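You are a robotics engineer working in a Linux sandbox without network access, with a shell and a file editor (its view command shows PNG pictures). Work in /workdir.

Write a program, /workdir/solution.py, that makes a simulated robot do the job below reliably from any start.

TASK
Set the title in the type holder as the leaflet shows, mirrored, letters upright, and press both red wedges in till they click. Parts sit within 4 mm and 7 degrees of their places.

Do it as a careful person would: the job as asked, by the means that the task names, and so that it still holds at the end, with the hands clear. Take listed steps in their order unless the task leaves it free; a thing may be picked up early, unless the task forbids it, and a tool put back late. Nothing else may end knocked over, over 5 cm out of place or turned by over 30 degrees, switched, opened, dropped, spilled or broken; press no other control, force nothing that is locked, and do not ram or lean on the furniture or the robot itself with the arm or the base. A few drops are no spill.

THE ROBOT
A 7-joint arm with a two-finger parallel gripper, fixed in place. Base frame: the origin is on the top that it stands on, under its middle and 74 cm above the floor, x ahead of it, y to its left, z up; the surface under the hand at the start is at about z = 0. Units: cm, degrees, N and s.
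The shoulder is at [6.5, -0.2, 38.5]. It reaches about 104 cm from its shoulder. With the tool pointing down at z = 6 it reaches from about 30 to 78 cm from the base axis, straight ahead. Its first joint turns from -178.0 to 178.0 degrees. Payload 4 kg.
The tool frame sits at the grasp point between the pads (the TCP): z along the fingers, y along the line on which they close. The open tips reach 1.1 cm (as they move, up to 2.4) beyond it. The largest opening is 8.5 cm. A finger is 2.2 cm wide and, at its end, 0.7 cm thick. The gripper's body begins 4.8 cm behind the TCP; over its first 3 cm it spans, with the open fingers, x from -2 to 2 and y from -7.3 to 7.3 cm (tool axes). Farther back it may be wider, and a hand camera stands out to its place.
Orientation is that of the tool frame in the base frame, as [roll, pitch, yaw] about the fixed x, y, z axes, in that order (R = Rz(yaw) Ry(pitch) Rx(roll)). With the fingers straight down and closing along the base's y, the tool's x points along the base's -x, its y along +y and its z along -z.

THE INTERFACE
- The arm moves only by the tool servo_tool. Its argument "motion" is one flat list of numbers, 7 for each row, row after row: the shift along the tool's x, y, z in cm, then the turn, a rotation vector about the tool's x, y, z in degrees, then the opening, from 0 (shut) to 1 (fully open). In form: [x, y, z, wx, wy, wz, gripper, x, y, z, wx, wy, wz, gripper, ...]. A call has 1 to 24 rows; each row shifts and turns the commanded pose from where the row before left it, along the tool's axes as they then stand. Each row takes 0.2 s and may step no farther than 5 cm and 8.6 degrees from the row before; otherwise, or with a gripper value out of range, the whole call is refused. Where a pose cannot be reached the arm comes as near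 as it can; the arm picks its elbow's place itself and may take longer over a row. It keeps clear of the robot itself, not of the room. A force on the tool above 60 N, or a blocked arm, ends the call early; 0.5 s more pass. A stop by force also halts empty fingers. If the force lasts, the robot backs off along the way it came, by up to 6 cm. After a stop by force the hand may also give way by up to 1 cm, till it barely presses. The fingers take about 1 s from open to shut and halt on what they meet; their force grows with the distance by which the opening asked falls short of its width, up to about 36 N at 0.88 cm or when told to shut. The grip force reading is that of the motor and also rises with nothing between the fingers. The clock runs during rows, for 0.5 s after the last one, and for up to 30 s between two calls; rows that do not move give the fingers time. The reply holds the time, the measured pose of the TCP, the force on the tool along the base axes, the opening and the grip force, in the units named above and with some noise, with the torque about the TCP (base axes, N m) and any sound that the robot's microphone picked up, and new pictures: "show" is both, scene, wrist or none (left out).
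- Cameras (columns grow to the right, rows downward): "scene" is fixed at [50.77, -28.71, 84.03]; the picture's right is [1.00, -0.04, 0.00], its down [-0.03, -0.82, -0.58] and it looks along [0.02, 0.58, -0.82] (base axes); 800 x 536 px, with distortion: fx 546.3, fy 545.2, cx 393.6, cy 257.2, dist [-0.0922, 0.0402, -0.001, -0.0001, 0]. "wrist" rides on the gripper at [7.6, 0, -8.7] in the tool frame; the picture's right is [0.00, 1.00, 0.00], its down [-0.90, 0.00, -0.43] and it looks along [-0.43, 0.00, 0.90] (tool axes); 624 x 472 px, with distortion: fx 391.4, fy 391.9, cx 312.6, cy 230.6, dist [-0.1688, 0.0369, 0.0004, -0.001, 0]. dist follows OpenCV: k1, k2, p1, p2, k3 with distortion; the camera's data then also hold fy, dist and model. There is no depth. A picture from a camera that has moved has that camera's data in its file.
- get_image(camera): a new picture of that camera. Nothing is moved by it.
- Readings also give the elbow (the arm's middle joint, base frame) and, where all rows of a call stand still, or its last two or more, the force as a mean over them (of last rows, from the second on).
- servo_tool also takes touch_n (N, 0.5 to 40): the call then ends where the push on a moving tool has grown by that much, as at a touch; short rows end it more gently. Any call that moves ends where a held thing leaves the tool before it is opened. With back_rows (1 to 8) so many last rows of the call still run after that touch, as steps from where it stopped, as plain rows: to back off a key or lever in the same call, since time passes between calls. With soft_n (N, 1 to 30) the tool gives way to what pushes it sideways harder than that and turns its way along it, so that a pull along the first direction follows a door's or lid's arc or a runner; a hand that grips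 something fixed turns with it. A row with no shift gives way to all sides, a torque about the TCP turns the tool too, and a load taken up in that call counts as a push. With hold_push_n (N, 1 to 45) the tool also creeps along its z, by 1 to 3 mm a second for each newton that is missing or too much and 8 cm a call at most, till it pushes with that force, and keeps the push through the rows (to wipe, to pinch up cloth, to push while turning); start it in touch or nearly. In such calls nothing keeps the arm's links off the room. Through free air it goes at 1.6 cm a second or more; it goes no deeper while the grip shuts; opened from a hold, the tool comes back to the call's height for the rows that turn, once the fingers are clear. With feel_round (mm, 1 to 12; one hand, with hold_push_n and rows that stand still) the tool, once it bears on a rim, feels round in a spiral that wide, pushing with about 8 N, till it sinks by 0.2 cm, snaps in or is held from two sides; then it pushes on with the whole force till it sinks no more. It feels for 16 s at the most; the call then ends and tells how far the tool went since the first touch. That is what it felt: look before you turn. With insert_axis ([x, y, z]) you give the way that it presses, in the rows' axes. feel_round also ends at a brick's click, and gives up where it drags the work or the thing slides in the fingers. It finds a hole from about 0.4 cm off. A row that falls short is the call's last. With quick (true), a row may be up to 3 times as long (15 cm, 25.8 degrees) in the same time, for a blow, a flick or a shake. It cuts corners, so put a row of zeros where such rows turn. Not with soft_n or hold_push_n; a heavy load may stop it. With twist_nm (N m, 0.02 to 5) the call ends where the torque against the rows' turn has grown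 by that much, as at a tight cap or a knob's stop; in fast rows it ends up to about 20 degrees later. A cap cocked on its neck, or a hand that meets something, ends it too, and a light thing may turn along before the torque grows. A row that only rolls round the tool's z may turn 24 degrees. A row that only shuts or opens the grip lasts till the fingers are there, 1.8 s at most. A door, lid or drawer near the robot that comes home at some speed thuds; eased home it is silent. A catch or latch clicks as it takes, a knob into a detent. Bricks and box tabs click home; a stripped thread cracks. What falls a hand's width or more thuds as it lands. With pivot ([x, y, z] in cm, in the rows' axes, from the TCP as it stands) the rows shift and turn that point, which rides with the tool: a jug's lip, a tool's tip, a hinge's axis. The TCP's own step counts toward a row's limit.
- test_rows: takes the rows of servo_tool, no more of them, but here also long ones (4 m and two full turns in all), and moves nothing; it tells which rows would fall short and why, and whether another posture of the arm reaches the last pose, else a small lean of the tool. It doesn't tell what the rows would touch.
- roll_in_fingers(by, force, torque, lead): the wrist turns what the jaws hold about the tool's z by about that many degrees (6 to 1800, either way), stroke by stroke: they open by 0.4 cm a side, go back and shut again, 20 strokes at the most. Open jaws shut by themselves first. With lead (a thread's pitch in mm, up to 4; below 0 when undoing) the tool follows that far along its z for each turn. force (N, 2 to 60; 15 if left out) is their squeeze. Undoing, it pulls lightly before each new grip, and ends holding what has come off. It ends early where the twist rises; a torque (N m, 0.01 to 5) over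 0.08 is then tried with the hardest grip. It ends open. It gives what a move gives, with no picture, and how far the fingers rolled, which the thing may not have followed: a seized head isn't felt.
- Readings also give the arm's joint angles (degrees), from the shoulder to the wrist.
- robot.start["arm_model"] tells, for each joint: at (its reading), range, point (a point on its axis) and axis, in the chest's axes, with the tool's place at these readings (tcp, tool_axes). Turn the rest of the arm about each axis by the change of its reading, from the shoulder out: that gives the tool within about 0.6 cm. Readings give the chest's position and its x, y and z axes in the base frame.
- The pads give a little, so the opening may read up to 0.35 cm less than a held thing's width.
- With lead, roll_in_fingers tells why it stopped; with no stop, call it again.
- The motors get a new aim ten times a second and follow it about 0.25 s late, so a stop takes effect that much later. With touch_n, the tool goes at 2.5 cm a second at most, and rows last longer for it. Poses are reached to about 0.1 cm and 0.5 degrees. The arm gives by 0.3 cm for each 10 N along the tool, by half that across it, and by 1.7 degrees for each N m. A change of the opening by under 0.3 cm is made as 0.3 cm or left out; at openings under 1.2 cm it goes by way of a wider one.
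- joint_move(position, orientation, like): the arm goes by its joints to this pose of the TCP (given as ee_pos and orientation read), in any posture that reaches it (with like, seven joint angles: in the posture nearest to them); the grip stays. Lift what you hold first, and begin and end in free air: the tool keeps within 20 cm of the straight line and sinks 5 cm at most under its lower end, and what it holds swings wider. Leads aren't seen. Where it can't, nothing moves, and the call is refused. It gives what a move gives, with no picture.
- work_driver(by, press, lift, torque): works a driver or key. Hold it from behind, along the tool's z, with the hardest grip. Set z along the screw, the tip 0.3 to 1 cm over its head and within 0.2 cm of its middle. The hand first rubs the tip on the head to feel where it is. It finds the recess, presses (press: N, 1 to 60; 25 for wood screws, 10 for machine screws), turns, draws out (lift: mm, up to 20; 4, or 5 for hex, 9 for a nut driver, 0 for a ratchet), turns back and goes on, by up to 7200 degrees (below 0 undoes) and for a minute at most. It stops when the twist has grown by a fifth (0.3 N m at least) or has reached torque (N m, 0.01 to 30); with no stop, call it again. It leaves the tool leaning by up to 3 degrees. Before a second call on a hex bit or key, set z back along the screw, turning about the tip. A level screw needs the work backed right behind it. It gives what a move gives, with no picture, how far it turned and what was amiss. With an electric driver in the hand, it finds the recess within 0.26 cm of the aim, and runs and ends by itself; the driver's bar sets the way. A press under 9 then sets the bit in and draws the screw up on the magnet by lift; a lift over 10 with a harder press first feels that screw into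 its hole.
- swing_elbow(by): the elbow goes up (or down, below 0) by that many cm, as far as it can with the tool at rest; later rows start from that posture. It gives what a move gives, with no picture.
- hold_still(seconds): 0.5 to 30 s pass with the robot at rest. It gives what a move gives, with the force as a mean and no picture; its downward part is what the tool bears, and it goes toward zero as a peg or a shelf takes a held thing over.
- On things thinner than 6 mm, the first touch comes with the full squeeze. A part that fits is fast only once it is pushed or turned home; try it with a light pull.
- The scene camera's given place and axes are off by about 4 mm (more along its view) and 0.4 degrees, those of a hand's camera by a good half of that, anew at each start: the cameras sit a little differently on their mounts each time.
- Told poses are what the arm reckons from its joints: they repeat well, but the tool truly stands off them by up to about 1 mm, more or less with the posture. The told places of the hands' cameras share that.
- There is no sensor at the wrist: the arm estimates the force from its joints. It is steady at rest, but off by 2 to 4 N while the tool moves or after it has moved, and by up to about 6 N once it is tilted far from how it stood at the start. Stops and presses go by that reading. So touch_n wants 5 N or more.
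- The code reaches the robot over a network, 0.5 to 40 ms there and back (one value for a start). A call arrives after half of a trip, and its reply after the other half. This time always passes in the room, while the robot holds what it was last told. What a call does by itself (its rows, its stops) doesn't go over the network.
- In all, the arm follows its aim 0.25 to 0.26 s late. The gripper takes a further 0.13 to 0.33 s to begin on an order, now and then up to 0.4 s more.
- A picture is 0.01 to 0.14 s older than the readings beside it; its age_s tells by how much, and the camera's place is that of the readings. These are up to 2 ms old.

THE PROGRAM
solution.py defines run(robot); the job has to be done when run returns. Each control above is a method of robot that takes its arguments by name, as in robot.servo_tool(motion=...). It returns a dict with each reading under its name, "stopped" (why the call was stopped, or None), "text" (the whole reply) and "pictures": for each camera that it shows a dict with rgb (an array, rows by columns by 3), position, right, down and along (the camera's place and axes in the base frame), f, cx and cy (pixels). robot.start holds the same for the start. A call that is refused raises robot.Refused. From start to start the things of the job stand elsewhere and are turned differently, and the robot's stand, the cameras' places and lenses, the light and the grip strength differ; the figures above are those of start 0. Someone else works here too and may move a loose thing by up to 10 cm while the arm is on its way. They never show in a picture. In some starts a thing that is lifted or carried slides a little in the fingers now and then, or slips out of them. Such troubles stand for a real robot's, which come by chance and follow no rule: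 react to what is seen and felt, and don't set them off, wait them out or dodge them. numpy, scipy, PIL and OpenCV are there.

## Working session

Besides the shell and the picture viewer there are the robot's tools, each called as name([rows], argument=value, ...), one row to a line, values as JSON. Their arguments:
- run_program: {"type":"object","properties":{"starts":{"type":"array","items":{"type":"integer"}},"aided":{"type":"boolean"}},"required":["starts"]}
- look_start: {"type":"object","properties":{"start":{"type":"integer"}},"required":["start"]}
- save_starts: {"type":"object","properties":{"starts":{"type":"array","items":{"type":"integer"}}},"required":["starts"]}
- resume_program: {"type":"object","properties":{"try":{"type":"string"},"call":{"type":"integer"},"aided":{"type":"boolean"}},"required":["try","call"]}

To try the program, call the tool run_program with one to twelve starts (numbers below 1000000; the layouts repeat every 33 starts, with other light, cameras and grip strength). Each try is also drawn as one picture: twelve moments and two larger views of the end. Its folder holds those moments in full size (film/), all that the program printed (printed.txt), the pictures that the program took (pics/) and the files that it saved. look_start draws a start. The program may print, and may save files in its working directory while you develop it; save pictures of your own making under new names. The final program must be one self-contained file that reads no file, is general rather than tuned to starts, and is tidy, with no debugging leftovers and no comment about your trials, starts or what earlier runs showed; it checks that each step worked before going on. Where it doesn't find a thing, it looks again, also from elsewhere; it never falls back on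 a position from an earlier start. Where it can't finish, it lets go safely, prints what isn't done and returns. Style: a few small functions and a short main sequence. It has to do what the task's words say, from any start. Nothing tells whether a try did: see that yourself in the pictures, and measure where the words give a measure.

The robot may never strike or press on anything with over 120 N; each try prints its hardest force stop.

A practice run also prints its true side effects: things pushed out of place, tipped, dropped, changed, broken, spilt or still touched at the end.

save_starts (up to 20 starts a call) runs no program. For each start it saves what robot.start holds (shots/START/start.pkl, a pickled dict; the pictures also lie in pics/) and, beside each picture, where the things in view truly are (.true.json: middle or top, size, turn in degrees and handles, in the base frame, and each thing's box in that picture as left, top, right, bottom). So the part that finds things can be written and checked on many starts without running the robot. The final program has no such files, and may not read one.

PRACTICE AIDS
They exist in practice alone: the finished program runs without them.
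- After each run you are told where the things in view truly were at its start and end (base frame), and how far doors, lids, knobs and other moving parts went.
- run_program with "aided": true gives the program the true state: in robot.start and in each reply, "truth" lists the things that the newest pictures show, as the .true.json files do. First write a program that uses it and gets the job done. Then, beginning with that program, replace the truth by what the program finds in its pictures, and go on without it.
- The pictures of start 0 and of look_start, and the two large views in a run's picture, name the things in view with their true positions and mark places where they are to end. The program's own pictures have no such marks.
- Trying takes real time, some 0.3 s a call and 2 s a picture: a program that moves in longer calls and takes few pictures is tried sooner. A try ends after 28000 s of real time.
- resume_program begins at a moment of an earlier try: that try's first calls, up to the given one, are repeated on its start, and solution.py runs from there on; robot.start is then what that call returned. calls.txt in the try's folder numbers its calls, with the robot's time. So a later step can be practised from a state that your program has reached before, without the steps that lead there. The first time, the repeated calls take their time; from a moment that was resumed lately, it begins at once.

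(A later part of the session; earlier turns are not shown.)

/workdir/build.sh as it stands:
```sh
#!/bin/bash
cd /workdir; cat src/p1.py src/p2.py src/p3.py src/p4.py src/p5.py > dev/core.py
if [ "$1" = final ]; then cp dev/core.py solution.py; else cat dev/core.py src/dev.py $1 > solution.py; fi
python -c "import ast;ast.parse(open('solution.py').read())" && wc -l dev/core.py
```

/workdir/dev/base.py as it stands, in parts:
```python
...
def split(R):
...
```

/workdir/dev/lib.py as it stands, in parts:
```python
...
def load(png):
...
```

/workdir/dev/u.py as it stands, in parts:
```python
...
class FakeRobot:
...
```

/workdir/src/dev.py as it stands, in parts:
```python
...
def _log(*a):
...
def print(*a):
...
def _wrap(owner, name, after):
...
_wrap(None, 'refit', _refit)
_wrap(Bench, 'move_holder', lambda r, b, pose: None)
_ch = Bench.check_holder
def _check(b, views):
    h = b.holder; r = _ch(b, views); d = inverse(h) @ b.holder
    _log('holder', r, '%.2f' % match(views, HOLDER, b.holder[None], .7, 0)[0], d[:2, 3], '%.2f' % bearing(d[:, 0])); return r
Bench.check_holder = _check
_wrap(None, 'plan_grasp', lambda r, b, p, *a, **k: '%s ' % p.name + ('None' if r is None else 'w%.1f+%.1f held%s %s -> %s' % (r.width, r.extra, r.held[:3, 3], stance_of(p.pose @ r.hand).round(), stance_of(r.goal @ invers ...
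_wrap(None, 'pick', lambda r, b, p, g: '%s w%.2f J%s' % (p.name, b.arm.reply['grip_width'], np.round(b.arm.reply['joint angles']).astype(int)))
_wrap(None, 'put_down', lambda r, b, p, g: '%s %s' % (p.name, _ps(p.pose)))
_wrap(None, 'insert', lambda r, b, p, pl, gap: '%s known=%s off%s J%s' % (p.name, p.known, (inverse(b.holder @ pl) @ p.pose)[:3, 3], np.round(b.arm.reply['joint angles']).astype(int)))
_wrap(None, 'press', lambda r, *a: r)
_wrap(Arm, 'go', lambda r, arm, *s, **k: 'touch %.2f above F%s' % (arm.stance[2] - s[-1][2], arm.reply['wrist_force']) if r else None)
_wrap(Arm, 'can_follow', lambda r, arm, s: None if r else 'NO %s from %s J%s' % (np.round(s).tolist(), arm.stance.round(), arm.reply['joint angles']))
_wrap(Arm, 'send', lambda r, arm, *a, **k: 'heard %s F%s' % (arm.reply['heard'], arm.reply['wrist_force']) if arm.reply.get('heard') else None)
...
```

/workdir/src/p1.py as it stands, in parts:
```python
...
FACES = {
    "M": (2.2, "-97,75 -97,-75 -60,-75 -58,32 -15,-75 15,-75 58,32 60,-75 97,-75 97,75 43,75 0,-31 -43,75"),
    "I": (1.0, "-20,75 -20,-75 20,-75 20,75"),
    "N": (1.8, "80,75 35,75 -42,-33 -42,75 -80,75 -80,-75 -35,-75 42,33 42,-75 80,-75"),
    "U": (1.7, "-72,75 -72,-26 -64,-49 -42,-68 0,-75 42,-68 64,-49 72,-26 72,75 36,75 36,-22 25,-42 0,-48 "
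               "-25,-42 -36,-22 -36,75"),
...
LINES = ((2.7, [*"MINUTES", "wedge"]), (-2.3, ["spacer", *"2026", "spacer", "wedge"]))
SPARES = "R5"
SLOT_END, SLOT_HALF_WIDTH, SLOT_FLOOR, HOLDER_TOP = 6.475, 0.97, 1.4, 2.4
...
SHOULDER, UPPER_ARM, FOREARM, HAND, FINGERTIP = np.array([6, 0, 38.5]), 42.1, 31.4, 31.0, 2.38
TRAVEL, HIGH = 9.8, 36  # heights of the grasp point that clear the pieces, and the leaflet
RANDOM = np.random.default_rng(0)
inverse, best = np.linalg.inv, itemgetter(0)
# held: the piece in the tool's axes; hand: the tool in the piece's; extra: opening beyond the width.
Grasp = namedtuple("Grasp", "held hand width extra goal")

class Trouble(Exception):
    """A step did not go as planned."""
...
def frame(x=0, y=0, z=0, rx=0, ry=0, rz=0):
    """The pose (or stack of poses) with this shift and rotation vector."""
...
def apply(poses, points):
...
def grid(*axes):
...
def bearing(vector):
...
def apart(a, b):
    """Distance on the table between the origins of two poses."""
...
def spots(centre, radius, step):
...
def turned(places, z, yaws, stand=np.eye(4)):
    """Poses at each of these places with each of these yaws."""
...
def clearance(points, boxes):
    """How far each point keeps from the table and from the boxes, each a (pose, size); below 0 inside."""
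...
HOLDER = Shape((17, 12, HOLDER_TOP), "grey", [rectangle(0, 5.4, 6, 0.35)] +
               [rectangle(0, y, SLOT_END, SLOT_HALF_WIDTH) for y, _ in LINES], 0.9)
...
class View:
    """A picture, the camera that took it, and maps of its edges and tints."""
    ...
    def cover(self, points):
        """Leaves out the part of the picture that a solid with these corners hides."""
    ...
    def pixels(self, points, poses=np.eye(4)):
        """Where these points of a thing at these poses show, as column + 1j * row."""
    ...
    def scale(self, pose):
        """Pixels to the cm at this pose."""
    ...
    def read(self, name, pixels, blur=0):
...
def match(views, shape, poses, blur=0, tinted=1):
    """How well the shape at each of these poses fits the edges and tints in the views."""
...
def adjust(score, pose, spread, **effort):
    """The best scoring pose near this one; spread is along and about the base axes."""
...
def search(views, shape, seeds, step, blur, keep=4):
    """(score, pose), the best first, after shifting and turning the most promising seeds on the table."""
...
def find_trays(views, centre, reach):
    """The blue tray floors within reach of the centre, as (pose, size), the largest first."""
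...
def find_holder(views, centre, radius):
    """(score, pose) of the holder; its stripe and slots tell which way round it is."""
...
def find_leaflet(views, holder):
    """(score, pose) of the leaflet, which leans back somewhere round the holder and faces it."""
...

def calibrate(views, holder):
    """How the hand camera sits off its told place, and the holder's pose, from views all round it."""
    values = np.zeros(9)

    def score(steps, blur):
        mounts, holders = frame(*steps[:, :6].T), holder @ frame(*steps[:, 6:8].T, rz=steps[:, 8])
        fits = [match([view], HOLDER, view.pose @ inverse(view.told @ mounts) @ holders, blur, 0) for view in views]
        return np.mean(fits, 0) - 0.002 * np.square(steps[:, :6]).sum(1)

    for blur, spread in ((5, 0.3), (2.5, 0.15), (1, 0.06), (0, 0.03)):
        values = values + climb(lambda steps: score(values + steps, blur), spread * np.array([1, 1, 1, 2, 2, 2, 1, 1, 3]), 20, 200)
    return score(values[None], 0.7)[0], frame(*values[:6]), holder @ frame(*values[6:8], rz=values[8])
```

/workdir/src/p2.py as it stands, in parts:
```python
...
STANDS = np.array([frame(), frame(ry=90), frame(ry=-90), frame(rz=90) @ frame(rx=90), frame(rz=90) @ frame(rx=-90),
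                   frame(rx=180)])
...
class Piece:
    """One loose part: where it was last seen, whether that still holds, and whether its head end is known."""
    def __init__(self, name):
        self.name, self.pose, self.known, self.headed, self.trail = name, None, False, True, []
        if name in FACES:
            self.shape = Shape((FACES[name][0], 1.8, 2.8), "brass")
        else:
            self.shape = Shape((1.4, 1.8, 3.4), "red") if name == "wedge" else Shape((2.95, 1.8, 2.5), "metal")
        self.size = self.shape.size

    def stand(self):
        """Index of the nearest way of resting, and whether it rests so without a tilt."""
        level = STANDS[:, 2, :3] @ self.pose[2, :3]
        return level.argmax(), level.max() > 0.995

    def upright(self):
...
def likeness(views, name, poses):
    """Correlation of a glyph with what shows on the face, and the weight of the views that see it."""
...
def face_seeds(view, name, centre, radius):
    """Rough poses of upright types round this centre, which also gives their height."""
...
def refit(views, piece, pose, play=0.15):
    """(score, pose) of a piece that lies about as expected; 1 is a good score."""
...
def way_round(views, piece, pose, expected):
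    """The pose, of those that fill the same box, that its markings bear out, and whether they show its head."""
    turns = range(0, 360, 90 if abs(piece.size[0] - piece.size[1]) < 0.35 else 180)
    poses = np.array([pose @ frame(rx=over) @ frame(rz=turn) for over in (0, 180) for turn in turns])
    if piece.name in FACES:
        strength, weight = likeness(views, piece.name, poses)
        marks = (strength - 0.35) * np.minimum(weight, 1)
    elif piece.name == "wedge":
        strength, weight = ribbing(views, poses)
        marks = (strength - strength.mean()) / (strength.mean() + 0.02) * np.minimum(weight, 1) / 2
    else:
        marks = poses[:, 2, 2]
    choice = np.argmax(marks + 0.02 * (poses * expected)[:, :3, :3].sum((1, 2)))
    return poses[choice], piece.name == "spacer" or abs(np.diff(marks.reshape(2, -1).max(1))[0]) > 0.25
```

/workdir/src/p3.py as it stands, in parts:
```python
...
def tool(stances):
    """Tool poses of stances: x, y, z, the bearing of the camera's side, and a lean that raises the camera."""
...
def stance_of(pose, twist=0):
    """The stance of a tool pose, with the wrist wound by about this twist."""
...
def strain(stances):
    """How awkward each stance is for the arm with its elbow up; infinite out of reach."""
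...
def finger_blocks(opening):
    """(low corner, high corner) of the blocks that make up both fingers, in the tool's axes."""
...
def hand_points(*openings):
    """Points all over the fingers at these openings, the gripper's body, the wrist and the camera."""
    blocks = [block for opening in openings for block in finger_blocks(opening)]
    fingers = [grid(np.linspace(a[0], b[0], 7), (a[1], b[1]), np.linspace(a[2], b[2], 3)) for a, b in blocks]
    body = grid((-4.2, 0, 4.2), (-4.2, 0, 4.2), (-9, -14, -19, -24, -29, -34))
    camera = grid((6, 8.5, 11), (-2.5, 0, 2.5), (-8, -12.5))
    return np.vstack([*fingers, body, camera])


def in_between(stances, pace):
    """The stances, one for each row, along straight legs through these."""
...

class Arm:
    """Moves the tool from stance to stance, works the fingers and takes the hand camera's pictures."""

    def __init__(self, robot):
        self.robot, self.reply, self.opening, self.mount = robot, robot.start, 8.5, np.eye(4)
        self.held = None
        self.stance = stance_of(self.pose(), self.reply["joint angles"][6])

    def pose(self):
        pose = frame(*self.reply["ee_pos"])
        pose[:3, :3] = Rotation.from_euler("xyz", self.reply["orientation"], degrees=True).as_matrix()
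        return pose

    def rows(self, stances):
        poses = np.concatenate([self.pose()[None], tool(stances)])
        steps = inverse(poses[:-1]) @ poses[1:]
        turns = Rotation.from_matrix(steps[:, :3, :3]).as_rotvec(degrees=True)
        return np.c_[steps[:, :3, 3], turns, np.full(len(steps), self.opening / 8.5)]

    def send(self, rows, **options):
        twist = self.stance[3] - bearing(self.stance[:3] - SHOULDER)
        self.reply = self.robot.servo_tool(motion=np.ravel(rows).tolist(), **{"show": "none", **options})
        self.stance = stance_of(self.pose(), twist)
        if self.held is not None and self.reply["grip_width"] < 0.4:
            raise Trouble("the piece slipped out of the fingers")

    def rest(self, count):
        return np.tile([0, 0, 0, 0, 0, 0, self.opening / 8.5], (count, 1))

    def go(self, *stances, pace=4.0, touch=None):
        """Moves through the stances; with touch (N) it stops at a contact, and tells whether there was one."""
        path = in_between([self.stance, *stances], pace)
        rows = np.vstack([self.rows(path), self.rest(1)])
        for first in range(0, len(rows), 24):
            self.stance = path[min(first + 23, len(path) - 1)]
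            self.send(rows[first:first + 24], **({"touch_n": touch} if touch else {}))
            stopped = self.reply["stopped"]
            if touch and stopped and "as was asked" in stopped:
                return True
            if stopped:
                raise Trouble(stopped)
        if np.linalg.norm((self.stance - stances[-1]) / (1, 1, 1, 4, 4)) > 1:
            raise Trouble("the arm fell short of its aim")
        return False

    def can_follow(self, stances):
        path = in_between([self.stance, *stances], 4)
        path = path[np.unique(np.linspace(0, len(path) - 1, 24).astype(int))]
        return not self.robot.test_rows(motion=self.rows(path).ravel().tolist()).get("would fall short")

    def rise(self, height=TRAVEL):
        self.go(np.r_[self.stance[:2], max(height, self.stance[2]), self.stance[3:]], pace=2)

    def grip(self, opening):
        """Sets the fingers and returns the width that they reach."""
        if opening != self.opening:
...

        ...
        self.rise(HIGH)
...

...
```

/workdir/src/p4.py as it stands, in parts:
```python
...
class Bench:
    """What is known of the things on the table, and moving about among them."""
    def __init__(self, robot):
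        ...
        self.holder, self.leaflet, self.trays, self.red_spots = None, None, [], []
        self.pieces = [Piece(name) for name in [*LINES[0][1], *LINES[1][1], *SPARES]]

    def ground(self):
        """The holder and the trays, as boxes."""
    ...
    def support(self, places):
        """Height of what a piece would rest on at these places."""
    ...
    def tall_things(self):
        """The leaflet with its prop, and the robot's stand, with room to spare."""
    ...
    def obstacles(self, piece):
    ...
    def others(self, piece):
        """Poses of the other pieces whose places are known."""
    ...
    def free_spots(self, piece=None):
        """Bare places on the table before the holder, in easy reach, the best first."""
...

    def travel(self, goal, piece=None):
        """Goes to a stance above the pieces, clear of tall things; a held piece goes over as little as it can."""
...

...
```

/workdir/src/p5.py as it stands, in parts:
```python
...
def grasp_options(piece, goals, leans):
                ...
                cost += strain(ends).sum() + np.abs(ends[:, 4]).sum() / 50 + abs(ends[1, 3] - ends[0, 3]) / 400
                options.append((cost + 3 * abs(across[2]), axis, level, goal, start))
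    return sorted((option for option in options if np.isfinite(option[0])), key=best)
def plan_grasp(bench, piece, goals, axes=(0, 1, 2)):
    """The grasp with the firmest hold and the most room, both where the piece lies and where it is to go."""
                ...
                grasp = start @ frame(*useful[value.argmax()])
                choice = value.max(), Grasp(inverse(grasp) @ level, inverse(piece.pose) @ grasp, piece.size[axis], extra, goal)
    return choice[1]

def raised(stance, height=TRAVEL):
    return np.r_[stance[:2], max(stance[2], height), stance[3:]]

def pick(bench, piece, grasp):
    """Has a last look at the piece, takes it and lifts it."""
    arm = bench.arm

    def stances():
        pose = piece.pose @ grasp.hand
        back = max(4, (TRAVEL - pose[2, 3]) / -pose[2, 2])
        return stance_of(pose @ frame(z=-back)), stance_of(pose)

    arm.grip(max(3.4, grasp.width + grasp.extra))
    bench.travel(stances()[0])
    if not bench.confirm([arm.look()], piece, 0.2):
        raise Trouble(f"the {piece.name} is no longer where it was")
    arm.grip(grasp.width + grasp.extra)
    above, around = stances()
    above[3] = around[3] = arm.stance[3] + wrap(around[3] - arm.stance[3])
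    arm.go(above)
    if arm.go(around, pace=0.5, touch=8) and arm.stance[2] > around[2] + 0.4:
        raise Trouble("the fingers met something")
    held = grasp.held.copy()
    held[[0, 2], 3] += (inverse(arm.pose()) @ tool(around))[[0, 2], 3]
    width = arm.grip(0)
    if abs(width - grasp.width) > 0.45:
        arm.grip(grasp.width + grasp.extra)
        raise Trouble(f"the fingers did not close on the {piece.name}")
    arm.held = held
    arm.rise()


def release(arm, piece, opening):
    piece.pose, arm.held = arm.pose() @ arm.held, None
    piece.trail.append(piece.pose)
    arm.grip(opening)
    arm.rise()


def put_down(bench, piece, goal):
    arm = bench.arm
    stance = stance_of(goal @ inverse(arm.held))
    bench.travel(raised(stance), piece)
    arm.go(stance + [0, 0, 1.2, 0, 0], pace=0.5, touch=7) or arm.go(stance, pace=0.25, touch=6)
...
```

View /workdir/dev/m.png

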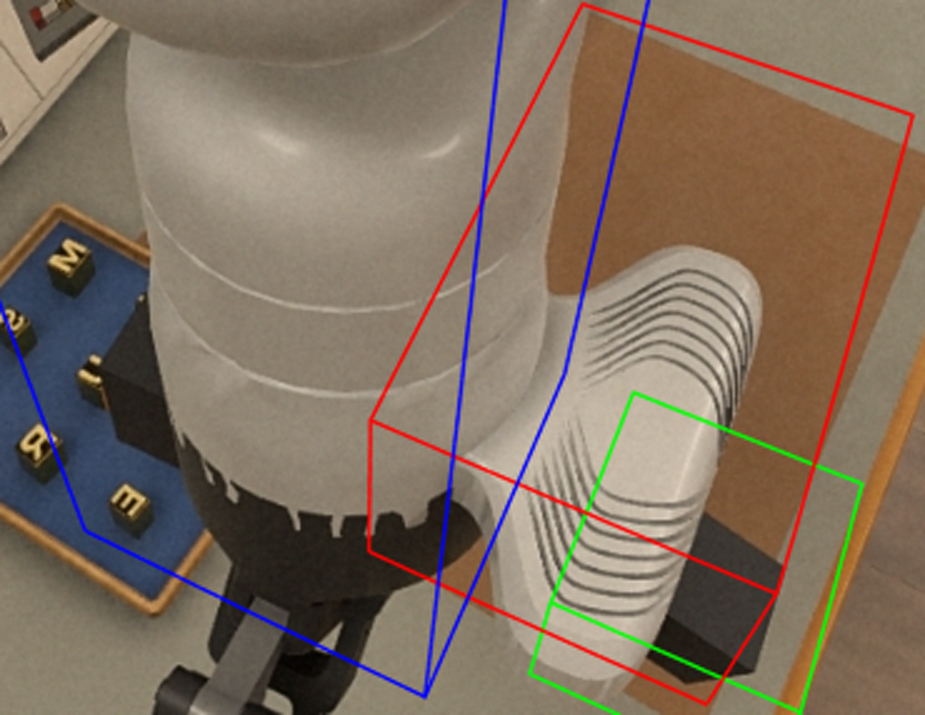

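View /workdir/runs/012_start1/film.png

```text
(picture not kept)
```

```bash
cd /workdir && python - <<'E'
p='src/p3.py'; s=open(p).read()
s=s.replace("""    camera = grid((6, 8.5, 11), (-2.5, 0, 2.5), (-8, -12.5))
    return np.vstack([*fingers, body, camera])""","""    cameras = grid((-8, 6, 8.5, 10.5), (-2.2, 2.2), (-8, -12.5)), grid([8.5], (-4.6, 0, 4.6), (-15, -21))
    return np.vstack([*fingers, body, *cameras])""")
a=s.index("class Arm:")
s=s[:a]+'''class Arm:
    """Moves the tool from stance to stance, works the fingers and takes the hand camera's pictures."""

    def __init__(self, robot):
        self.robot, self.reply, self.opening, self.mount = robot, robot.start, 8.5, np.eye(4)
        self.held, self.clicks = None, 0
        self.stance = stance_of(self.pose(), self.reply["joint angles"][6])

    def pose(self):
        pose = frame(*self.reply["ee_pos"])
        pose[:3, :3] = Rotation.from_euler("xyz", self.reply["orientation"], degrees=True).as_matrix()
        return pose

    def twist(self):
        return self.stance[3] - bearing(self.stance[:3] - SHOULDER)

    def raised(self, stance):
        """This stance, at least so high that the fingers and what they hold clear the pieces."""
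        height = TRAVEL if self.held is None else TRAVEL + max(self.held[2, 3] - FINGERTIP, 0)
        return np.r_[stance[:2], max(stance[2], height), stance[3:]]

    def rows(self, stances):
        poses = np.concatenate([self.pose()[None], tool(stances)])
        steps = inverse(poses[:-1]) @ poses[1:]
        turns = Rotation.from_matrix(steps[:, :3, :3]).as_rotvec(degrees=True)
        return np.c_[steps[:, :3, 3], turns, np.full(len(steps), self.opening / 8.5)]

    def straight(self, count, step=0):
        """Rows that each go this far along the fingers."""
        return np.tile([0, 0, step, 0, 0, 0, self.opening / 8.5], (count, 1))

    def send(self, rows, **options):
        """Runs the rows and tells why they were stopped, if they were."""
        self.reply = self.robot.servo_tool(motion=np.ravel(rows).tolist(), **{"show": "none", **options})
        self.stance = stance_of(self.pose(), self.twist())
        self.clicks += "snap" in str(self.reply.get("heard"))
        if self.held is not None and self.reply["grip_width"] < 0.4:
            raise Trouble("it slipped out of the fingers")
        return self.reply["stopped"]

    def go(self, *stances, pace=4.0, touch=None):
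        """Moves through the stances; with touch (N) it stops at a contact, and tells whether there was one."""
        path = in_between([self.stance, *stances], pace)
        rows = np.vstack([self.rows(path), self.straight(1)])
        for first in range(0, len(rows), 24):
            self.stance = path[min(first + 12, len(path) - 1)]
            stopped = self.send(rows[first:first + 24], **({"touch_n": touch} if touch else {}))
            if touch and stopped and "as was asked" in stopped:
                return True
            if stopped:
                raise Trouble(stopped)
        if np.linalg.norm((self.stance - stances[-1]) / (1, 1, 1, 4, 4)) > 1:
            raise Trouble("the arm fell short of its aim")
        return False

    def can_follow(self, stances):
        path = in_between([self.stance, *stances], 4)
        path = path[np.unique(np.linspace(0, len(path) - 1, 24).astype(int))]
        return not self.robot.test_rows(motion=self.rows(path).ravel().tolist()).get("would fall short")

    def rise(self):
        if self.raised(self.stance)[2] > self.stance[2] + 0.3:
            self.go(self.raised(self.stance), pace=2)

    def grip(self, opening):
        """Sets the fingers and returns the width that they reach."""
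        self.opening = opening
        self.send(self.straight(1))
        self.send(self.straight(2))
        return self.reply["grip_width"]

    def unwind(self, ahead):
        """Goes high up at this bearing, into the arm's plain posture."""
        with suppress(Trouble):
            self.go(np.r_[self.stance[:2], max(HIGH, self.stance[2]), self.stance[3:]])
        if self.stance[2] < HIGH - 8:
            raise Trouble("the arm cannot rise from where it is")
        pose = tool([*(SHOULDER + frame(rz=ahead)[:3, 0] * 48)[:2], HIGH, ahead, 0])
        self.reply = self.robot.joint_move(
            position=pose[:3, 3].tolist(), like=[ahead, 26, 0, 84, 0, 70, 0],
            orientation=Rotation.from_matrix(pose[:3, :3]).as_euler("xyz", degrees=True).tolist())
        self.stance = stance_of(self.pose())

    def look(self):
        self.send(self.straight(1), show="wrist")
        view = View(self.reply["pictures"]["wrist"], self.mount)
        for low, high in finger_blocks(self.reply["grip_width"]):
            view.cover(apply(self.pose(), grid(*zip(low, high))))
        return view
'''
open(p,'w').write(s)

p='src/p2.py'; s=open(p).read()
s=s.replace("""        self.name, self.pose, self.known, self.headed, self.trail = name, None, False, True, []
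""","""        self.name, self.pose, self.trail = name, None, []
        self.known, self.headed, self.failures = False, True, 0
""")
s=s.replace("return level.argmax(), level.max() > 0.995","return int(level.argmax()), bool(level.max() > 0.995)")
s=s.replace("""piece.name == "spacer" or abs(np.diff(marks.reshape(2, -1).max(1))[0]) > 0.25""","""piece.name == "spacer" or bool(np.ptp(marks.reshape(2, -1).max(1)) > 0.25)""")
open(p,'w').write(s)

p='src/p4.py'; s=open(p).read()
a=s.index("    def travel(")
s=s[:a]+'''    def on_holder(self, piece):
        return piece.known and self.support(piece.pose[None, :2, 3])[0] > 1 and apart(piece.pose, self.holder) < 10

    def routes(self, goal, piece):
        """Ways to a stance that keep clear of tall things; a held piece goes over as little as it can."""
        start = self.arm.stance
        corners = np.array([start[:2], goal[:2], self.free_spots()[0, :2, 3]])
        shares = [(a, b, 5 - a - b) for a in range(6) for b in range(6 - a)]
        routes = [[goal]] + [[np.r_[via, z, start[3:]], np.r_[via, z, goal[3:]], goal]
                             for via in np.dot(shares, corners) / 5 for z in (min(start[2], goal[2]), HIGH)]
        routes.append([np.r_[start[:2], HIGH, start[3:]], np.r_[goal[:2], HIGH, goal[3:]], goal])
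        costs = []
        for route in routes:
            path = in_between([start, *route], 2)
            poses, cost = tool(path), 1 + strain(path)
            if piece:
                cost += 6 * (apart(poses[:, None], self.others(piece)) < 3.5).sum(1) + 2 * (self.support(path[:, :2]) > 1)
            room = clearance(apply(poses, hand_points(8.5)), self.tall_things()).min(1)
            costs.append(cost[1:].sum() if room.min() >= min(0, room[0], room[-1]) else np.inf)
        return [routes[index] for index in np.argsort(costs)[:6] if np.isfinite(costs[index])]

    def travel(self, goal, piece=None):
        """Goes to a stance above the pieces, if need be by way of the arm's plain posture."""
        for unwound in (False, True):
            if unwound:
                self.arm.unwind(bearing(goal[:3] - SHOULDER))
            for route in self.routes(goal, piece):
                if self.arm.can_follow(route):
                    return self.arm.go(*route, pace=2.5 if piece else 4.5)
        raise Trouble("there is no way to that place")

    def look_round(self, centre, distance, count, lean=0):
        """Views of a place from this many sides, with the camera at this distance and about this lean."""
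        ahead = bearing(centre[:3, 3] - SHOULDER)
        stances = grid(*centre[:2, 3, None], [1.5], ahead + np.arange(-135, 136, 15), np.arange(-15, 46, 15))
        stances[:, :3] = apply(tool(stances), -(EYE + distance * GAZE)[None])[:, 0]
        stances[:, 2] = np.maximum(stances[:, 2], TRAVEL)
        room = clearance(apply(tool(stances), hand_points(8.5)), self.tall_things()).min(1)
        stances = stances[(room > 0) & (strain(stances) < 1.2)]
        if not len(stances):
            raise Trouble("that place is out of sight")
        eyes, cost = apply(tool(stances), EYE[None])[:, 0], 4 * strain(stances) + 0.2 * np.abs(stances[:, 4] - lean)
        chosen = [np.argmin(cost + 0.1 * np.abs(stances[:, 3] - ahead))]
        while len(chosen) < count:
            chosen.append(np.argmax(np.linalg.norm(eyes[:, None] - eyes[chosen], axis=2).min(1) - cost))
        self.arm.rise()
        if self.arm.held is None:
            self.arm.opening = 8.5
        views = []
        for stance in sorted(stances[np.unique(chosen)], key=itemgetter(3), reverse=bool(self.arm.twist() > 0)):
            self.travel(stance)
            views.append(self.arm.look())
        return views

    def find_upright(self, views, pieces, centre, radius):
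        """Finds the types among these pieces that stand round the centre, by their faces."""
        found = []
        levels = np.unique(np.round(self.support(spots(centre, radius, 0.5)), 1))
        for piece in {piece.name: piece for piece in pieces if piece.name in FACES}.values():
            seeds = np.concatenate([face_seeds(view, piece.name, frame(*centre[:2, 3], level + 1.4), radius)
                                    for view, level in product(views, levels)])
            seeds = seeds[np.abs(seeds[:, 2, 3] - 1.4 - self.support(seeds[:, :2, 3])) < 0.1]
            scores = likeness(views, piece.name, seeds)[0] if len(seeds) else np.zeros(1)
            while scores.max() > 0.5 and len(found) < 60:
                seed = seeds[scores.argmax()]
                scores[apart(seeds, seed) < 1] = 0
                found.append((*refit(views, piece, seed), piece.name))
        for score, pose, name in sorted(found, key=best, reverse=True):
            twins = [piece for piece in pieces if piece.name == name and not piece.known]
            if score > 0.9 and twins and (apart(self.others(None), pose) > 0.9).all():
                self.note(views, min(twins, key=lambda twin: 0 if twin.pose is None else apart(twin.pose, pose)), pose)

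    def misfit(self, piece, pose):
        """A penalty for a pose at which the piece would float, or cut into something."""
        points = piece.shape.ends[:, 0]
        room = clearance(apply(pose, np.vstack([points, points / 2])), self.obstacles(piece)).min()
        return np.clip(room - 0.2, 0, 0.3) + 2 * max(-room - 0.2, 0)

    def find_box(self, views, piece, centre, radius):
        """Finds a piece round the centre by its outline, however it lies."""
        shape, blur, places = piece.shape, 0.15 * views[0].scale(centre), spots(centre, radius, 0.4)
        points = np.c_[places, self.support(places) + 0.8]
        points = points[clearance(points, [(other.pose, other.size + 0.8) for other in self.pieces if other.known]) > 0]
        tint = np.mean([view.read(shape.tint, view.pixels(points), 3) for view in views], 0)
        points = points[np.argsort(-tint)[:600]]
        seeds = [turned(points[:, :2], points[:, 2] - 0.8 + piece.height(stand) / 2, np.arange(0, 180, 15), stand)
                 for stand in STANDS[[0, 1, 3]]]
        fits = search(views, shape, np.concatenate(seeds), 0.4, blur, 8)
        for _, pose in fits[:4]:
            for spread, fine in ((0.3, blur), (0.08, 0.7)):
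                pose = adjust(lambda poses: match(views, shape, poses, fine), pose,
                              spread * np.array([1, 1, 1, 60, 60, 60]), rounds=14, tries=200)
            fits.append((match(views, shape, pose[None], 0.7)[0] - 0.1, pose))
        score, pose = max(((score - self.misfit(piece, pose), pose) for score, pose in fits), key=best)
        if score > 0.6:
            self.note(views, piece, pose)

    def note(self, views, piece, pose):
        expected = frame(rz=bearing(self.leaflet[:, 0])) if piece.pose is None else piece.pose
        piece.pose, piece.headed = way_round(views, piece, pose, expected)
        piece.known = True
        piece.trail.append(piece.pose)

    def confirm(self, views, piece, play=0.15):
        """Checks that a piece still lies where it is thought to, and measures it afresh."""
        score, pose = refit(views, piece, piece.pose, play)
        piece.known = bool(score > (0.75 if piece.name in FACES and piece.upright() else 0.5))
        if piece.known:
            piece.pose = pose
        return piece.known

    def survey(self, centre, radius, wanted=()):
        """Looks round a place, checks the pieces that should be there and looks for the wanted ones."""
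        views = self.look_round(centre, 2.4 * radius, 3, -15 if radius < 9 else 0)
        for pose, size in find_trays(views, centre, 30):
            self.trays = [(pose, size) if apart(pose, old[0]) < 11 and size.prod() > 300 else old for old in self.trays]
        if apart(centre, self.holder) < 9:
            self.check_holder(views)
        near = [piece for piece in self.pieces if piece.known and apart(piece.pose, centre) < radius - 1]
        missing = [piece for piece in near if not self.confirm(views, piece)]
        self.find_upright(views, [piece for piece in self.pieces if not piece.known], centre, radius)
        for piece in [*wanted, *missing]:
            if not piece.known:
                self.find_box(views, piece, centre, radius)

    def locate(self, piece):
        """Looks for a piece where it was last, then farther afield."""
        places = [(pose, radius) for pose in piece.trail[:-3:-1] for radius in (8, 14)]
        places += [(pose, 8) for pose in self.red_spots if piece.name == "wedge" and (apart(self.others(piece), pose) > 2.5).all()]
        places += [(pose, 15) for pose, _ in self.trays] + [(self.holder, 15), (self.free_spots()[0], 15)]
        for centre, radius in places:
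            with suppress(Trouble):
                self.survey(centre, radius, [piece])
            if piece.known:
                return
        raise Trouble("it is nowhere to be seen")

    def check_holder(self, views):
        """Measures the holder afresh; where it has been moved, looks for it again."""
        for _ in range(3):
            pose = self.holder
            for blur, spread in ((2, 0.1), (0, 0.03)):
                pose = adjust(lambda poses: match(views, HOLDER, poses, blur, 0) - apart(poses, self.holder) ** 2,
                              pose, spread * np.array([1, 1, 0, 0, 0, 6]), rounds=8)
            if match(views, HOLDER, pose[None], 0.7, 0)[0] > 0.33:
                return self.move_holder(pose)
            score, pose = find_holder(self.look_round(self.holder, 34, 2, 15), self.holder, 12)
            if score > 0.7:
                self.move_holder(pose)
            views = self.look_round(self.holder, 22, 3)
        raise Trouble("the holder is nowhere to be seen")

    def move_holder(self, pose):
        for piece in filter(self.on_holder, self.pieces):
            piece.pose = pose @ inverse(self.holder) @ piece.pose
        self.holder = pose

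    def overviews(self):
        """The fixed camera's view, again with the arm elsewhere, then the hand camera's from high above."""
        arm, views = self.arm, []
        yield [View(arm.robot.start["pictures"]["scene"])]
        for ahead in (65, 35, 5, -25):
            arm.unwind(ahead)
            arm.go(arm.stance + [0, 0, 12, 0, 25])
            views.append(arm.look())
            yield [View(arm.robot.get_image(camera="scene")["pictures"]["scene"])]
        yield views

    def get_bearings(self):
        """Finds the trays, the holder, the leaflet and anything red, and calibrates the hand's camera."""
        for views in self.overviews():
            self.trays = find_trays(views, frame(40), 70)[:2]
            if len(self.trays) == 2:
                score, self.holder = find_holder(views, (self.trays[0][0] + self.trays[1][0]) / 2, 18)
                sheet, self.leaflet = find_leaflet(views, self.holder)
                if score > 0.7 and sheet > 0.6:
                    break
        else:
            raise Trouble("the holder, the trays and the leaflet were not all found")
        self.red_spots = find_red_spots(views, self.holder)
        self.arm.unwind(bearing(self.holder[:3, 3] - SHOULDER))
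        for _ in range(3):
            self.holder = find_holder(self.look_round(self.holder, 34, 1, 15), self.holder, 12)[1]
            views = self.look_round(self.holder, 30, 2, 15) + self.look_round(self.holder, 20, 4)
            score, mount, holder = calibrate(views, self.holder)
            if score > 0.4:
                self.arm.mount, self.holder = mount, holder
                return
        raise Trouble("the holder could not be measured")

    def take_stock(self):
        """Looks into both trays; the spacers and wedges are with the figures."""
        for pose, _ in list(self.trays):
            self.survey(pose, 13, [piece for piece in self.pieces if piece.name not in FACES])
'''
open(p,'w').write(s)

p='src/p1.py'; s=open(p).read()
s=s.replace("TRAVEL, HIGH =","EYE, GAZE = np.array([7.6, 0, -8.7]), np.array([-0.43, 0, 0.9])  # the hand's camera, in the tool's axes\nTRAVEL, HIGH =")
s=s.replace('''def calibrate(''','''def find_red_spots(views, holder):
    """Places round the holder where something small and red lies, the nearest first."""
    places, found = spots(holder, 55, 0.5), []
    red = np.max([view.read("red", view.pixels(np.c_[places, np.ones(len(places))]), 2) for view in views], 0)
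    while red.max() > 0.4 and len(found) < 6:
        near = np.hypot(*(places - places[red.argmax()]).T) < 3
        if red[near].mean() < 0.6:
            found.append(frame(*places[red.argmax()]))
        red[near] = 0
    return sorted(found, key=lambda spot: apart(spot, holder))


def calibrate(''')
open(p,'w').write(s)

p='src/p5.py'; s=open(p).read()
s=s.replace("options.append((cost + 3 * abs(across[2]), axis,","options.append((cost + 3 * abs(across[2]) + 0.3 * piece.failures * RANDOM.random(), axis,")
a=s.index("def raised(")
s=s[:a]+'''def pick(bench, piece, grasp):
    """Has a last look at the piece, takes it and lifts it."""
    arm = bench.arm

    def stance(back):
        return stance_of(piece.pose @ grasp.hand @ frame(z=-back), twist)

    twist, arm.opening = 0, grasp.width + grasp.extra
    back = (TRAVEL - stance(0)[2]) / np.cos(np.radians(stance(0)[4]))
    bench.travel(stance(max(back, 4)))
    if not bench.confirm([arm.look()], piece, 0.2):
        raise Trouble("it is no longer where it was")
    twist = arm.twist()
    arm.go(stance(max(back, 4) - 1))
    if arm.go(stance(0), pace=0.5, touch=8) and arm.stance[2] > stance(0)[2] + 0.4:
        raise Trouble("the fingers met something")
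    held = grasp.held.copy()
    held[[0, 2], 3] += (inverse(arm.pose()) @ tool(stance(0)))[[0, 2], 3]
    if abs(arm.grip(0) - grasp.width) > grasp.leeway:
        arm.grip(grasp.width + grasp.extra)
        raise Trouble("the fingers did not close on it")
    arm.held = held
    arm.rise()


def release(arm, piece):
    piece.pose, arm.held = arm.pose() @ arm.held, None
    piece.trail.append(piece.pose)
    arm.grip(arm.reply["grip_width"] + 1.2)
    arm.rise()


def put_down(bench, piece, goal):
    """Sets the held piece down by touch; it is looked at afresh before it is used."""
    arm = bench.arm
    stance = stance_of(goal @ inverse(arm.held))
    bench.travel(arm.raised(stance), piece)
    if not arm.go(stance + [0, 0, 1.2, 0, 0], pace=0.5, touch=7):
        arm.go(stance, pace=0.25, touch=6)
    release(arm, piece)
    piece.known = False


def insert(bench, piece, place):
    """Lowers the held piece into its slot, a little short of its place, and slides it up to its neighbour."""
    arm, gap, twist = bench.arm, 0 if piece.name == "wedge" else 0.4, 0

    def stance(x=0, y=0, z=0):
        return stance_of(bench.holder @ frame(x, y, z) @ place @ inverse(arm.held), twist)

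    bench.travel(arm.raised(stance(-gap)), piece)
    twist = arm.twist()
    bench.check_holder([arm.look()])
    bench.travel(arm.raised(stance(-gap)), piece)
    for x, y in ((0, 0), (0, 0.08), (0, -0.08), (-0.1, 0), (0.1, 0), (-0.1, 0.14), (-0.1, -0.14)):
        if not arm.go(stance(x - gap, y, 1.4), pace=0.5, touch=7):
            arm.go(stance(x - gap, y, 0.06), pace=0.2, touch=6)
        height = arm.stance[2] - stance()[2]
        if height < 0.55:
            break
        arm.go(arm.stance + [0, 0, 0.6, 0, 0])
    else:
        raise Trouble("it does not go into its slot")
    if gap:
        arm.go(stance(0, y, max(height, 0.08)), pace=0.15)
    release(arm, piece)
    piece.pose, view = bench.holder @ place, arm.look()
    bench.check_holder([view])
    bench.confirm([view], piece)


def press(bench, wedge):
    """Presses a wedge down with the shut fingertips, harder and harder, till it clicks."""
    arm = bench.arm
    tops = [stance_of(wedge.pose @ frame(z=1.7 + FINGERTIP, rz=turn) @ frame(rx=180)) for turn in (0, 90, 180, 270)]
    top = min(tops, key=lambda stance: abs(stance[3] - arm.stance[3]) / 200 + strain(stance))
    arm.grip(0)
    bench.travel(arm.raised(top + [0, 0, 3, 0, 0]))
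    resting, clicks = arm.reply["wrist_force"][2], arm.clicks
    arm.go(top - [0, 0, 0.5, 0, 0], pace=0.25, touch=6)
    for _ in range(20):
        if arm.clicks > clicks or arm.reply["wrist_force"][2] - resting > 50 or arm.send(arm.straight(1, 0.2)):
            break
    wedge.locked = arm.clicks > clicks
    arm.send(arm.straight(4, -1))
    arm.rise()
    if not wedge.locked:
        raise Trouble("it did not click")


def let_go(bench, piece):
    """After trouble: brings the hand up clear, and sets down what it still holds."""
    arm = bench.arm
    for _ in range(3):
        with suppress(Trouble, arm.robot.Refused):
            if arm.held is not None and arm.reply["grip_width"] < 0.4:
                piece.pose, arm.held = arm.pose() @ arm.held, None
                piece.trail.append(piece.pose)
            arm.rise()
            if arm.held is not None:
                pose = arm.pose() @ arm.held
                pose[:3, 3] = *bench.free_spots(piece)[0, :2, 3], piece.height(pose) / 2
                put_down(bench, piece, pose)
            return


# ---------------------------------------------------------------- the job

def places_of(line):
    """(name, pose in the holder) of each piece of a line; the wedge takes the middle of what is left."""
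    y, names = line
    edge, places = SLOT_END, []
    for name in names:
        width, _, height = Piece(name).size
        x = (edge - SLOT_END) / 2 if name == "wedge" else edge - 0.02 - width / 2
        places.append((name, frame(x, y, SLOT_FLOOR + (height - HOLDER_TOP) / 2)))
        edge = x - width / 2
    return places


def sits_at(bench, piece, place):
    if not piece.known or not piece.upright():
        return False
    off = inverse(bench.holder @ place) @ piece.pose
    lined_up = off[0, 0] if piece.name in FACES else abs(off[0, 0])
    return np.abs(off[:3, 3]).max() < 0.25 and lined_up > np.cos(np.radians(10))


def seated(bench, line):
    """The pieces that sit at the places of a line, up to its first gap."""
    pieces = []
    for name, place in places_of(line):
        there = [piece for piece in bench.pieces if piece.name == name and sits_at(bench, piece, place)]
        if not there:
            break
        pieces.append(there[0])
    return pieces


def staging(bench, piece, stands):
    """(cost, pose) of ways to set a piece down on a free spot, at best across the arm's reach."""
    spot = bench.free_spots(piece)[0]
    ahead = bearing(spot[:3, 3] - SHOULDER)
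    return [(abs(abs(turn) - 90) / 90 * bool(stand),
             spot @ frame(z=piece.height(STANDS[stand]) / 2, rz=ahead + turn) @ STANDS[stand])
            for stand in stands for turn in range(-135, 181, 45)]


def set_aside(bench, piece):
    """Moves a piece to a free spot, the right way up if it can; tells whether it could be grasped."""
    stand, flat = piece.stand()
    staged = flat and apart(piece.pose, bench.free_spots(piece)[0]) < 8
    choices = [[0]] if piece.headed or staged or stand == 0 else []
    for stands in choices + [[1, 2, 3, 4]] * (stand == 5) + [[stand]]:
        grasp = plan_grasp(bench, piece, staging(bench, piece, stands))
        if grasp:
            pick(bench, piece, grasp)
            put_down(bench, piece, grasp.goal)
            return True
    return False


def set_in(bench, piece, place):
    """Takes an upright piece straight to its place; tells whether it could be grasped for that."""
    goals = [(turn / 360, bench.holder @ place @ frame(rz=turn)) for turn in ((0,) if piece.name in FACES else (0, 180))]
    grasp = piece.upright() and plan_grasp(bench, piece, goals, axes=(1,))
    if grasp:
        place = inverse(bench.holder) @ grasp.goal
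        pick(bench, piece, grasp._replace(leeway=0.2))
        insert(bench, piece, place)
    return bool(grasp)


def next_move(bench, line):
    """Clears one stray piece off the holder, or brings the line's next piece one step nearer to its place."""
    name, place = places_of(line)[len(seated(bench, line))]
    loose = [piece for piece in bench.pieces if not any(piece in seated(bench, each) for each in LINES)]
    piece = min((piece for piece in loose if piece.name == name),
                key=lambda twin: apart(twin.pose, bench.holder @ place) + 20 * (not twin.upright()) if twin.known else 0)
    bench.busy = piece
    if not piece.known:
        return bench.locate(piece)
    strays = [other for other in loose if other is not piece and bench.on_holder(other)]
    if not strays and set_in(bench, piece, place):
        return
    hindering = [other for other in bench.pieces if other.known and apart(other.pose, piece.pose) < 4 and other.name not in SPARES]
    for bench.busy in strays + sorted(hindering, key=lambda other: apart(other.pose, piece.pose)):
        if set_aside(bench, bench.busy):
            return bench.locate(bench.busy)
    raise Trouble("it cannot be grasped")


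def set_line(bench, line):
    """Sets the pieces of a line one after another, looks the line over and presses its wedge."""
    for _ in range(80):
        try:
            if len(seated(bench, line)) < len(line[1]):
                next_move(bench, line)
                continue
            bench.survey(bench.holder @ frame(y=line[0]), 8.5)
            if len(seated(bench, line)) == len(line[1]):
                bench.busy = seated(bench, line)[-1]
                return press(bench, bench.busy)
        except (Trouble, bench.arm.robot.Refused) as trouble:
            print(f"{bench.busy.name}: {trouble}")
            bench.busy.known = False
            bench.busy.failures += 1
            let_go(bench, bench.busy)
            if bench.busy.failures > 9:
                break
    raise Trouble(f"the {bench.busy.name} could not be set")


def run(robot):
    bench, undone = Bench(robot), list(LINES)
    try:
        bench.get_bearings()
        bench.take_stock()
        for line in LINES:
            set_line(bench, line)
            undone.remove(line)
    except (Trouble, robot.Refused) as trouble:
        print(f"Not done, as {trouble}:", "; ".join(" ".join(names) for _, names in undone))
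    with suppress(Trouble, robot.Refused):
        bench.arm.go(np.r_[bench.arm.stance[:2], max(20, bench.arm.stance[2]), bench.arm.stance[3:]])
'''
s=s.replace("piece.size[axis], extra, goal)","piece.size[axis], extra, 0.5, goal)")
open(p,'w').write(s)
p='src/p1.py'; s=open(p).read()
s=s.replace('"held hand width extra goal"','"held hand width extra leeway goal"')
open(p,'w').write(s)
p='src/p2.py'; s=open(p).read()
s=s.replace("self.known, self.headed, self.failures = False, True, 0","self.known, self.headed, self.locked, self.failures = False, True, False, 0")
open(p,'w').write(s)
p='src/p4.py'; s=open(p).read()
s=s.replace("""*LINES[1][1], *SPARES]]
""","""*LINES[1][1], *SPARES]]
        self.busy = self.pieces[0]  # the piece that is being dealt with
""")
open(p,'w').write(s)
p='src/dev.py'; s=open(p).read()
a=s.index("_wrap(Bench, 'move_holder'"); b=s.index("_wrap(None, 'plan_grasp'")
s=s[:a]+'''_ch = Bench.check_holder
def _check(b, views):
    h = b.holder; _ch(b, views); d = inverse(h) @ b.holder; sc = match(views, HOLDER, b.holder[None], .7, 0)[0]
    if sc < .5 or np.abs(d[:2, 3]).max() > .07: _log('holder', '%.2f' % sc, d[:2, 3], '%.2f' % bearing(d[:, 0]))
Bench.check_holder = _check
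class _Abort(Exception): pass
_LIMIT = 1500
def _watch(r, arm, *a, **k):
    if arm.reply['clock'] > _LIMIT or sum(p.failures for p in _S['bench'].pieces) > 14: raise _Abort()
_wrap(Arm, 'go', _watch)
_wrap(Arm, 'unwind', lambda r, arm, a: round(a))
'''+s[b:]
s=s.replace("lambda r, b, p, pl, gap:","lambda r, b, p, pl:").replace("_wrap(None, 'press', lambda r, *a: r)","_wrap(None, 'press', lambda r, *a: 'ok')")
open(p,'w').write(s)
E
./build.sh; sed -n 1,50p src/p5.py | grep -n "obstacles" 
```

```text
1110 dev/core.py
26:    obstacles, choice = bench.obstacles(piece), (-np.inf, None)
39:                near = [box for box in obstacles if clearance(hand + [0, 0, 99], [(frame(z=99) @ box[0], box[1])]).min() < 3]
```

```bash
cd /workdir && python - <<'E'
p='src/p5.py'; s=open(p).read()
a=s.index("    resting, clicks = arm.reply"); b=s.index("def let_go")
s=s[:a]+'''    resting, clicks = arm.reply["wrist_force"][2], arm.clicks
    arm.go(top - [0, 0, 0.5, 0, 0], pace=0.25, touch=6)
    for _ in range(20):
        if arm.clicks > clicks or arm.reply["wrist_force"][2] - resting > 50 or arm.send(arm.straight(1, 0.2)):
            break
    arm.send(arm.straight(4, -1))
    arm.rise()
    if arm.clicks == clicks:
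        raise Trouble("it did not click")


'''+s[b:]
a=s.index("def set_line"); b=s.index("def run(")
s=s[:a]+'''def set_line(bench, line):
    """Sets the pieces of a line one after another, looks the line over and presses its wedge."""
    clicks = bench.arm.clicks
    for _ in range(80):
        pieces = seated(bench, line)
        try:
            if len(pieces) < len(line[1]):
                next_move(bench, line)
                continue
            bench.survey(bench.holder @ frame(y=line[0]), 8.5)
            if seated(bench, line) == pieces:
                bench.busy = pieces[-1]
                press(bench, bench.busy)
        except (Trouble, bench.arm.robot.Refused) as trouble:
            print(f"{bench.busy.name}: {trouble}")
            bench.busy.known = False
            bench.busy.failures += 1
            let_go(bench, bench.busy)
        if bench.arm.clicks > clicks:
            for piece in pieces:
                piece.known = piece.locked = True
            return
        if bench.busy.failures > 9:
            break
    raise Trouble(f"the {bench.busy.name} could not be set")


'''+s[b:]
s=s.replace("""< 4 and other.name not in SPARES]""","""< 4 and not other.locked
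                 and other.name not in SPARES]""")
open(p,'w').write(s)
p='src/p4.py'; s=open(p).read()
s=s.replace("if not self.confirm(views, piece)]","if not piece.locked and not self.confirm(views, piece)]")
open(p,'w').write(s)
E
./build.sh; cat > dev/plan_all.py <<'E'
exec(open('dev/core.py').read()); exec(open('dev/u.py').read())
NM={'two':'2','zero':'0','six':'6'}
def mk(k):
    fn=f'dev/cache_{k}.pkl'
    import os
    if not os.path.exists(fn):
        s=pickle.load(open(f'shots/{k}/start.pkl','rb'));v=View(s['pictures']['scene'])
        T=find_trays([v],frame(40),70)[:2]; h=find_holder([v],sum(t[0] for t in T)/len(T),18)[1]; l=find_leaflet([v],h)[1]
        pickle.dump((T,h,l),open(fn,'wb'))
    T,h,l=pickle.load(open(fn,'rb'))
    th=json.load(open(f'shots/{k}/pics/000_scene.true.json'))['things']
    b=Bench(FakeRobot()); H=th[0]; b.holder=frame(*H['centre'],rz=H['yaw']); off=b.holder[:3,3]-h[:3,3]
    b.leaflet=frame(*off)@l; b.trays=[(frame(*off)@p,np.array(sz)) for p,sz in T]
    for t in th[1:]:
        w=t['name'].split(); n='spacer' if 'spacer' in w else 'wedge' if 'wedge' in w else NM.get(w[1],w[1].upper())
        p=next(p for p in b.pieces if p.name==n and not p.known); p.known=True
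        p.pose=frame(*t['centre'],rz=t['yaw'])@(frame(ry=-90) if t['tilt']>45 else np.eye(4))
    return b
if __name__=='__main__':
  for k in range(int(sys.argv[1]),int(sys.argv[2])):
    b=mk(k); out=[]; t0=time.time()
    for line in LINES:
        for name,place in places_of(line):
            L=[p for p in b.pieces if p.name==name and p.known and not p.locked]
            if not L: continue
            p=min(L,key=lambda p:not p.upright())
            if not p.upright():
                g0=plan_grasp(b,p,staging(b,p,[0])); g=plan_grasp(b,p,staging(b,p,[p.stand()[0]]))
                f=lambda g:'NONE' if g is None else '%.0f>%.0f'%(stance_of(p.pose@g.hand)[4],stance_of(g.goal@inverse(g.held))[4])
                out.append('[lying r%.0f up:%s flat:%s'%(apart(p.pose,frame(6)),f(g0),f(g)))
                if g is not None:
                    p.pose=g.goal; g0=plan_grasp(b,p,staging(b,p,[0])); out.append(f(g0)); p.pose=g.goal@frame(rx=180);g0=plan_grasp(b,p,staging(b,p,[0])); out.append(f(g0)+']')
                if g0 is None: continue
                p.pose=g0.goal
            goals=[(turn / 360, b.holder @ place @ frame(rz=turn)) for turn in ((0,) if p.name in FACES else (0, 180))]
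            g=plan_grasp(b,p,goals,axes=(1,))
            if g is None: out.append(name+':NONE r%.0f'%apart(p.pose,frame(6)))
            else:
                a,e=stance_of(p.pose@g.hand),stance_of(g.goal@inverse(g.held))
                if abs(a[4])>15 or g.extra<1 or g.held[2,3]>2.9: out.append('%s:%.0f%s'%(name,a[4],'n'*(g.extra<1)+'h'*int(g.held[2,3]>2.9)))
            p.pose=b.holder@place; p.locked=True
    print(k,'r%.0f'%apart(b.holder,frame(6)),*out,'%.0fs'%(time.time()-t0),flush=True)
E
(python dev/plan_all.py 0 17 > dev/pa1.txt 2>&1 &) ; python dev/plan_all.py 17 33 > dev/pa2.txt 2>&1; sleep 20; cat dev/pa1.txt dev/pa2.txt
```

```text
1116 dev/core.py
0 r50 T:-20 [lying r86 up:NONE flat:50>50 -30>60 -30>60] 18s
1 r48 T:-20 [lying r79 up:-30>60 flat:20>20 -30>60 -30>60] 21s
2 r45 T:-20 [lying r82 up:NONE flat:30>30 -30>60 -30>60] 22s
3 r48 T:-20 [lying r85 up:NONE flat:30>30 -30>60 -30>60] 19s
4 r47 T:-20 [lying r85 up:NONE flat:30>30 -30>60 -30>60] 17s
5 r47 T:30 S:20 [lying r82 up:-30>60 flat:30>30 -30>60 -30>60] 28s
6 r48 [lying r86 up:NONE flat:40>40 -30>60 -30>60] 16s
7 r45 T:-30 S:-20 [lying r83 up:NONE flat:30>30 -30>60 -30>60] [lying r80 up:NONE flat:30>30 -30>60 -30>60] 24s
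8 r46 T:-20 [lying r82 up:NONE flat:20>20 -30>60 -30>60] 23s
9 r42 T:-30 S:-20 [lying r80 up:NONE flat:20>20 -30>60 -30>60] 18s
10 r42 T:-30 S:-20 [lying r79 up:NONE flat:20>20 -30>60 -30>60] 16s
11 r49 T:-20 20s
12 r51 T:-20 [lying r82 up:NONE flat:20>20 -30>60 -30>60] 20s
13 r52 T:-20 [lying r86 up:NONE flat:40>40 -30>60 -30>60] 17s
14 r49 T:20 [lying r80 up:NONE flat:20>20 -30>60 -30>60] [lying r84 up:NONE flat:30>30 -30>60 -30>60] 29s
15 r44 T:-30 E:-20 S:-20 [lying r81 up:-30>60 flat:30>30 -30>60 -30>60] 28s
16 r47 T:-20 [lying r87 up:NONE flat:30>30 -30>60 -30>60] [lying r82 up:NONE flat:40>40 -30>60 -30>60] 34s
17 r47 T:-30 S:-20 [lying r83 up:NONE flat:30>30 -30>60 -30>60] 20s
18 r45 T:-20 [lying r85 up:NONE flat:30>30 -30>60 -30>60] [lying r80 up:-30>60 flat:30>30 -30>60 -30>60] 31s
19 r51 T:-20 [lying r85 up:NONE flat:30>30 -30>60 -30>60] [lying r81 up:NONE flat:20>20 -30>60 -30>60] 24s
20 r44 M:-20 T:-30 S:-20 [lying r73 up:NONE flat:10>10 -30>60 -30>60] [lying r79 up:NONE flat:20>20 -30>60 -30>60] 21s
21 r43 M:-20 T:-30 S:-20 [lying r78 up:NONE flat:20>20 -30>60 -30>60] 19s
22 r50 T:-20 [lying r80 up:NONE flat:20>20 -30>60 -30>60] 19s
23 r48 T:-20 [lying r83 up:-30>60 flat:30>30 -30>60 -30>60] [lying r86 up:NONE flat:30>30 -30>60 -30>60] 38s
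24 r45 [lying r76 up:-30>60 flat:20>20 -30>60 -30>60] 29s
25 r46 T:-20 [lying r84 up:-30>60 flat:30>30 -30>60 -30>60] [lying r82 up:NONE flat:30>30 -30>60 -30>60] 29s
26 r52 T:-20 [lying r83 up:NONE flat:30>30 -30>60 -30>60] 21s
27 r45 T:-20 [lying r84 up:-30>60 flat:40>40 -30>60 -30>60] 23s
28 r51 T:20 wedge:60 26s
29 r49 T:-30 [lying r84 up:-30>60 flat:30>30 -30>60 -30>60] [lying r80 up:NONE flat:20>20 -30>60 -30>60] 26s
30 r47 T:-20 [lying r83 up:-30>60 flat:30>30 -30>60 -30>60] 25s
31 r29 wedge:-20 spacer:-20 0:50 2:50 [lying r29 up:NONE flat:-10>-10 NONE NONE] 40s
32 r48 T:-20 [lying r80 up:-30>60 flat:30>30 -30>60 -30>60] [lying r81 up:NONE flat:20>20 -30>60 -30>60] 34s
```

```bash
cd /workdir && python -c "
import json
for k in (28,31): print([t['name'] for t in json.load(open(f'shots/{k}/pics/000_scene.true.json'))['things']])"
```

```text
['type holder', 'letter m type', 'letter i type', 'letter n type', 'letter u type', 'letter t type', 'letter e type', 'letter s type', 'spacer block', 'figure two type', 'figure zero type', 'figure two type', 'figure six type', 'spacer block', 'locking wedge', 'locking wedge']
['type holder', 'letter m type', 'letter i type', 'letter n type', 'letter u type', 'letter t type', 'letter e type', 'letter s type', 'spacer block', 'figure two type', 'figure zero type', 'figure two type', 'figure six type', 'spacer block', 'locking wedge', 'locking wedge']
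```

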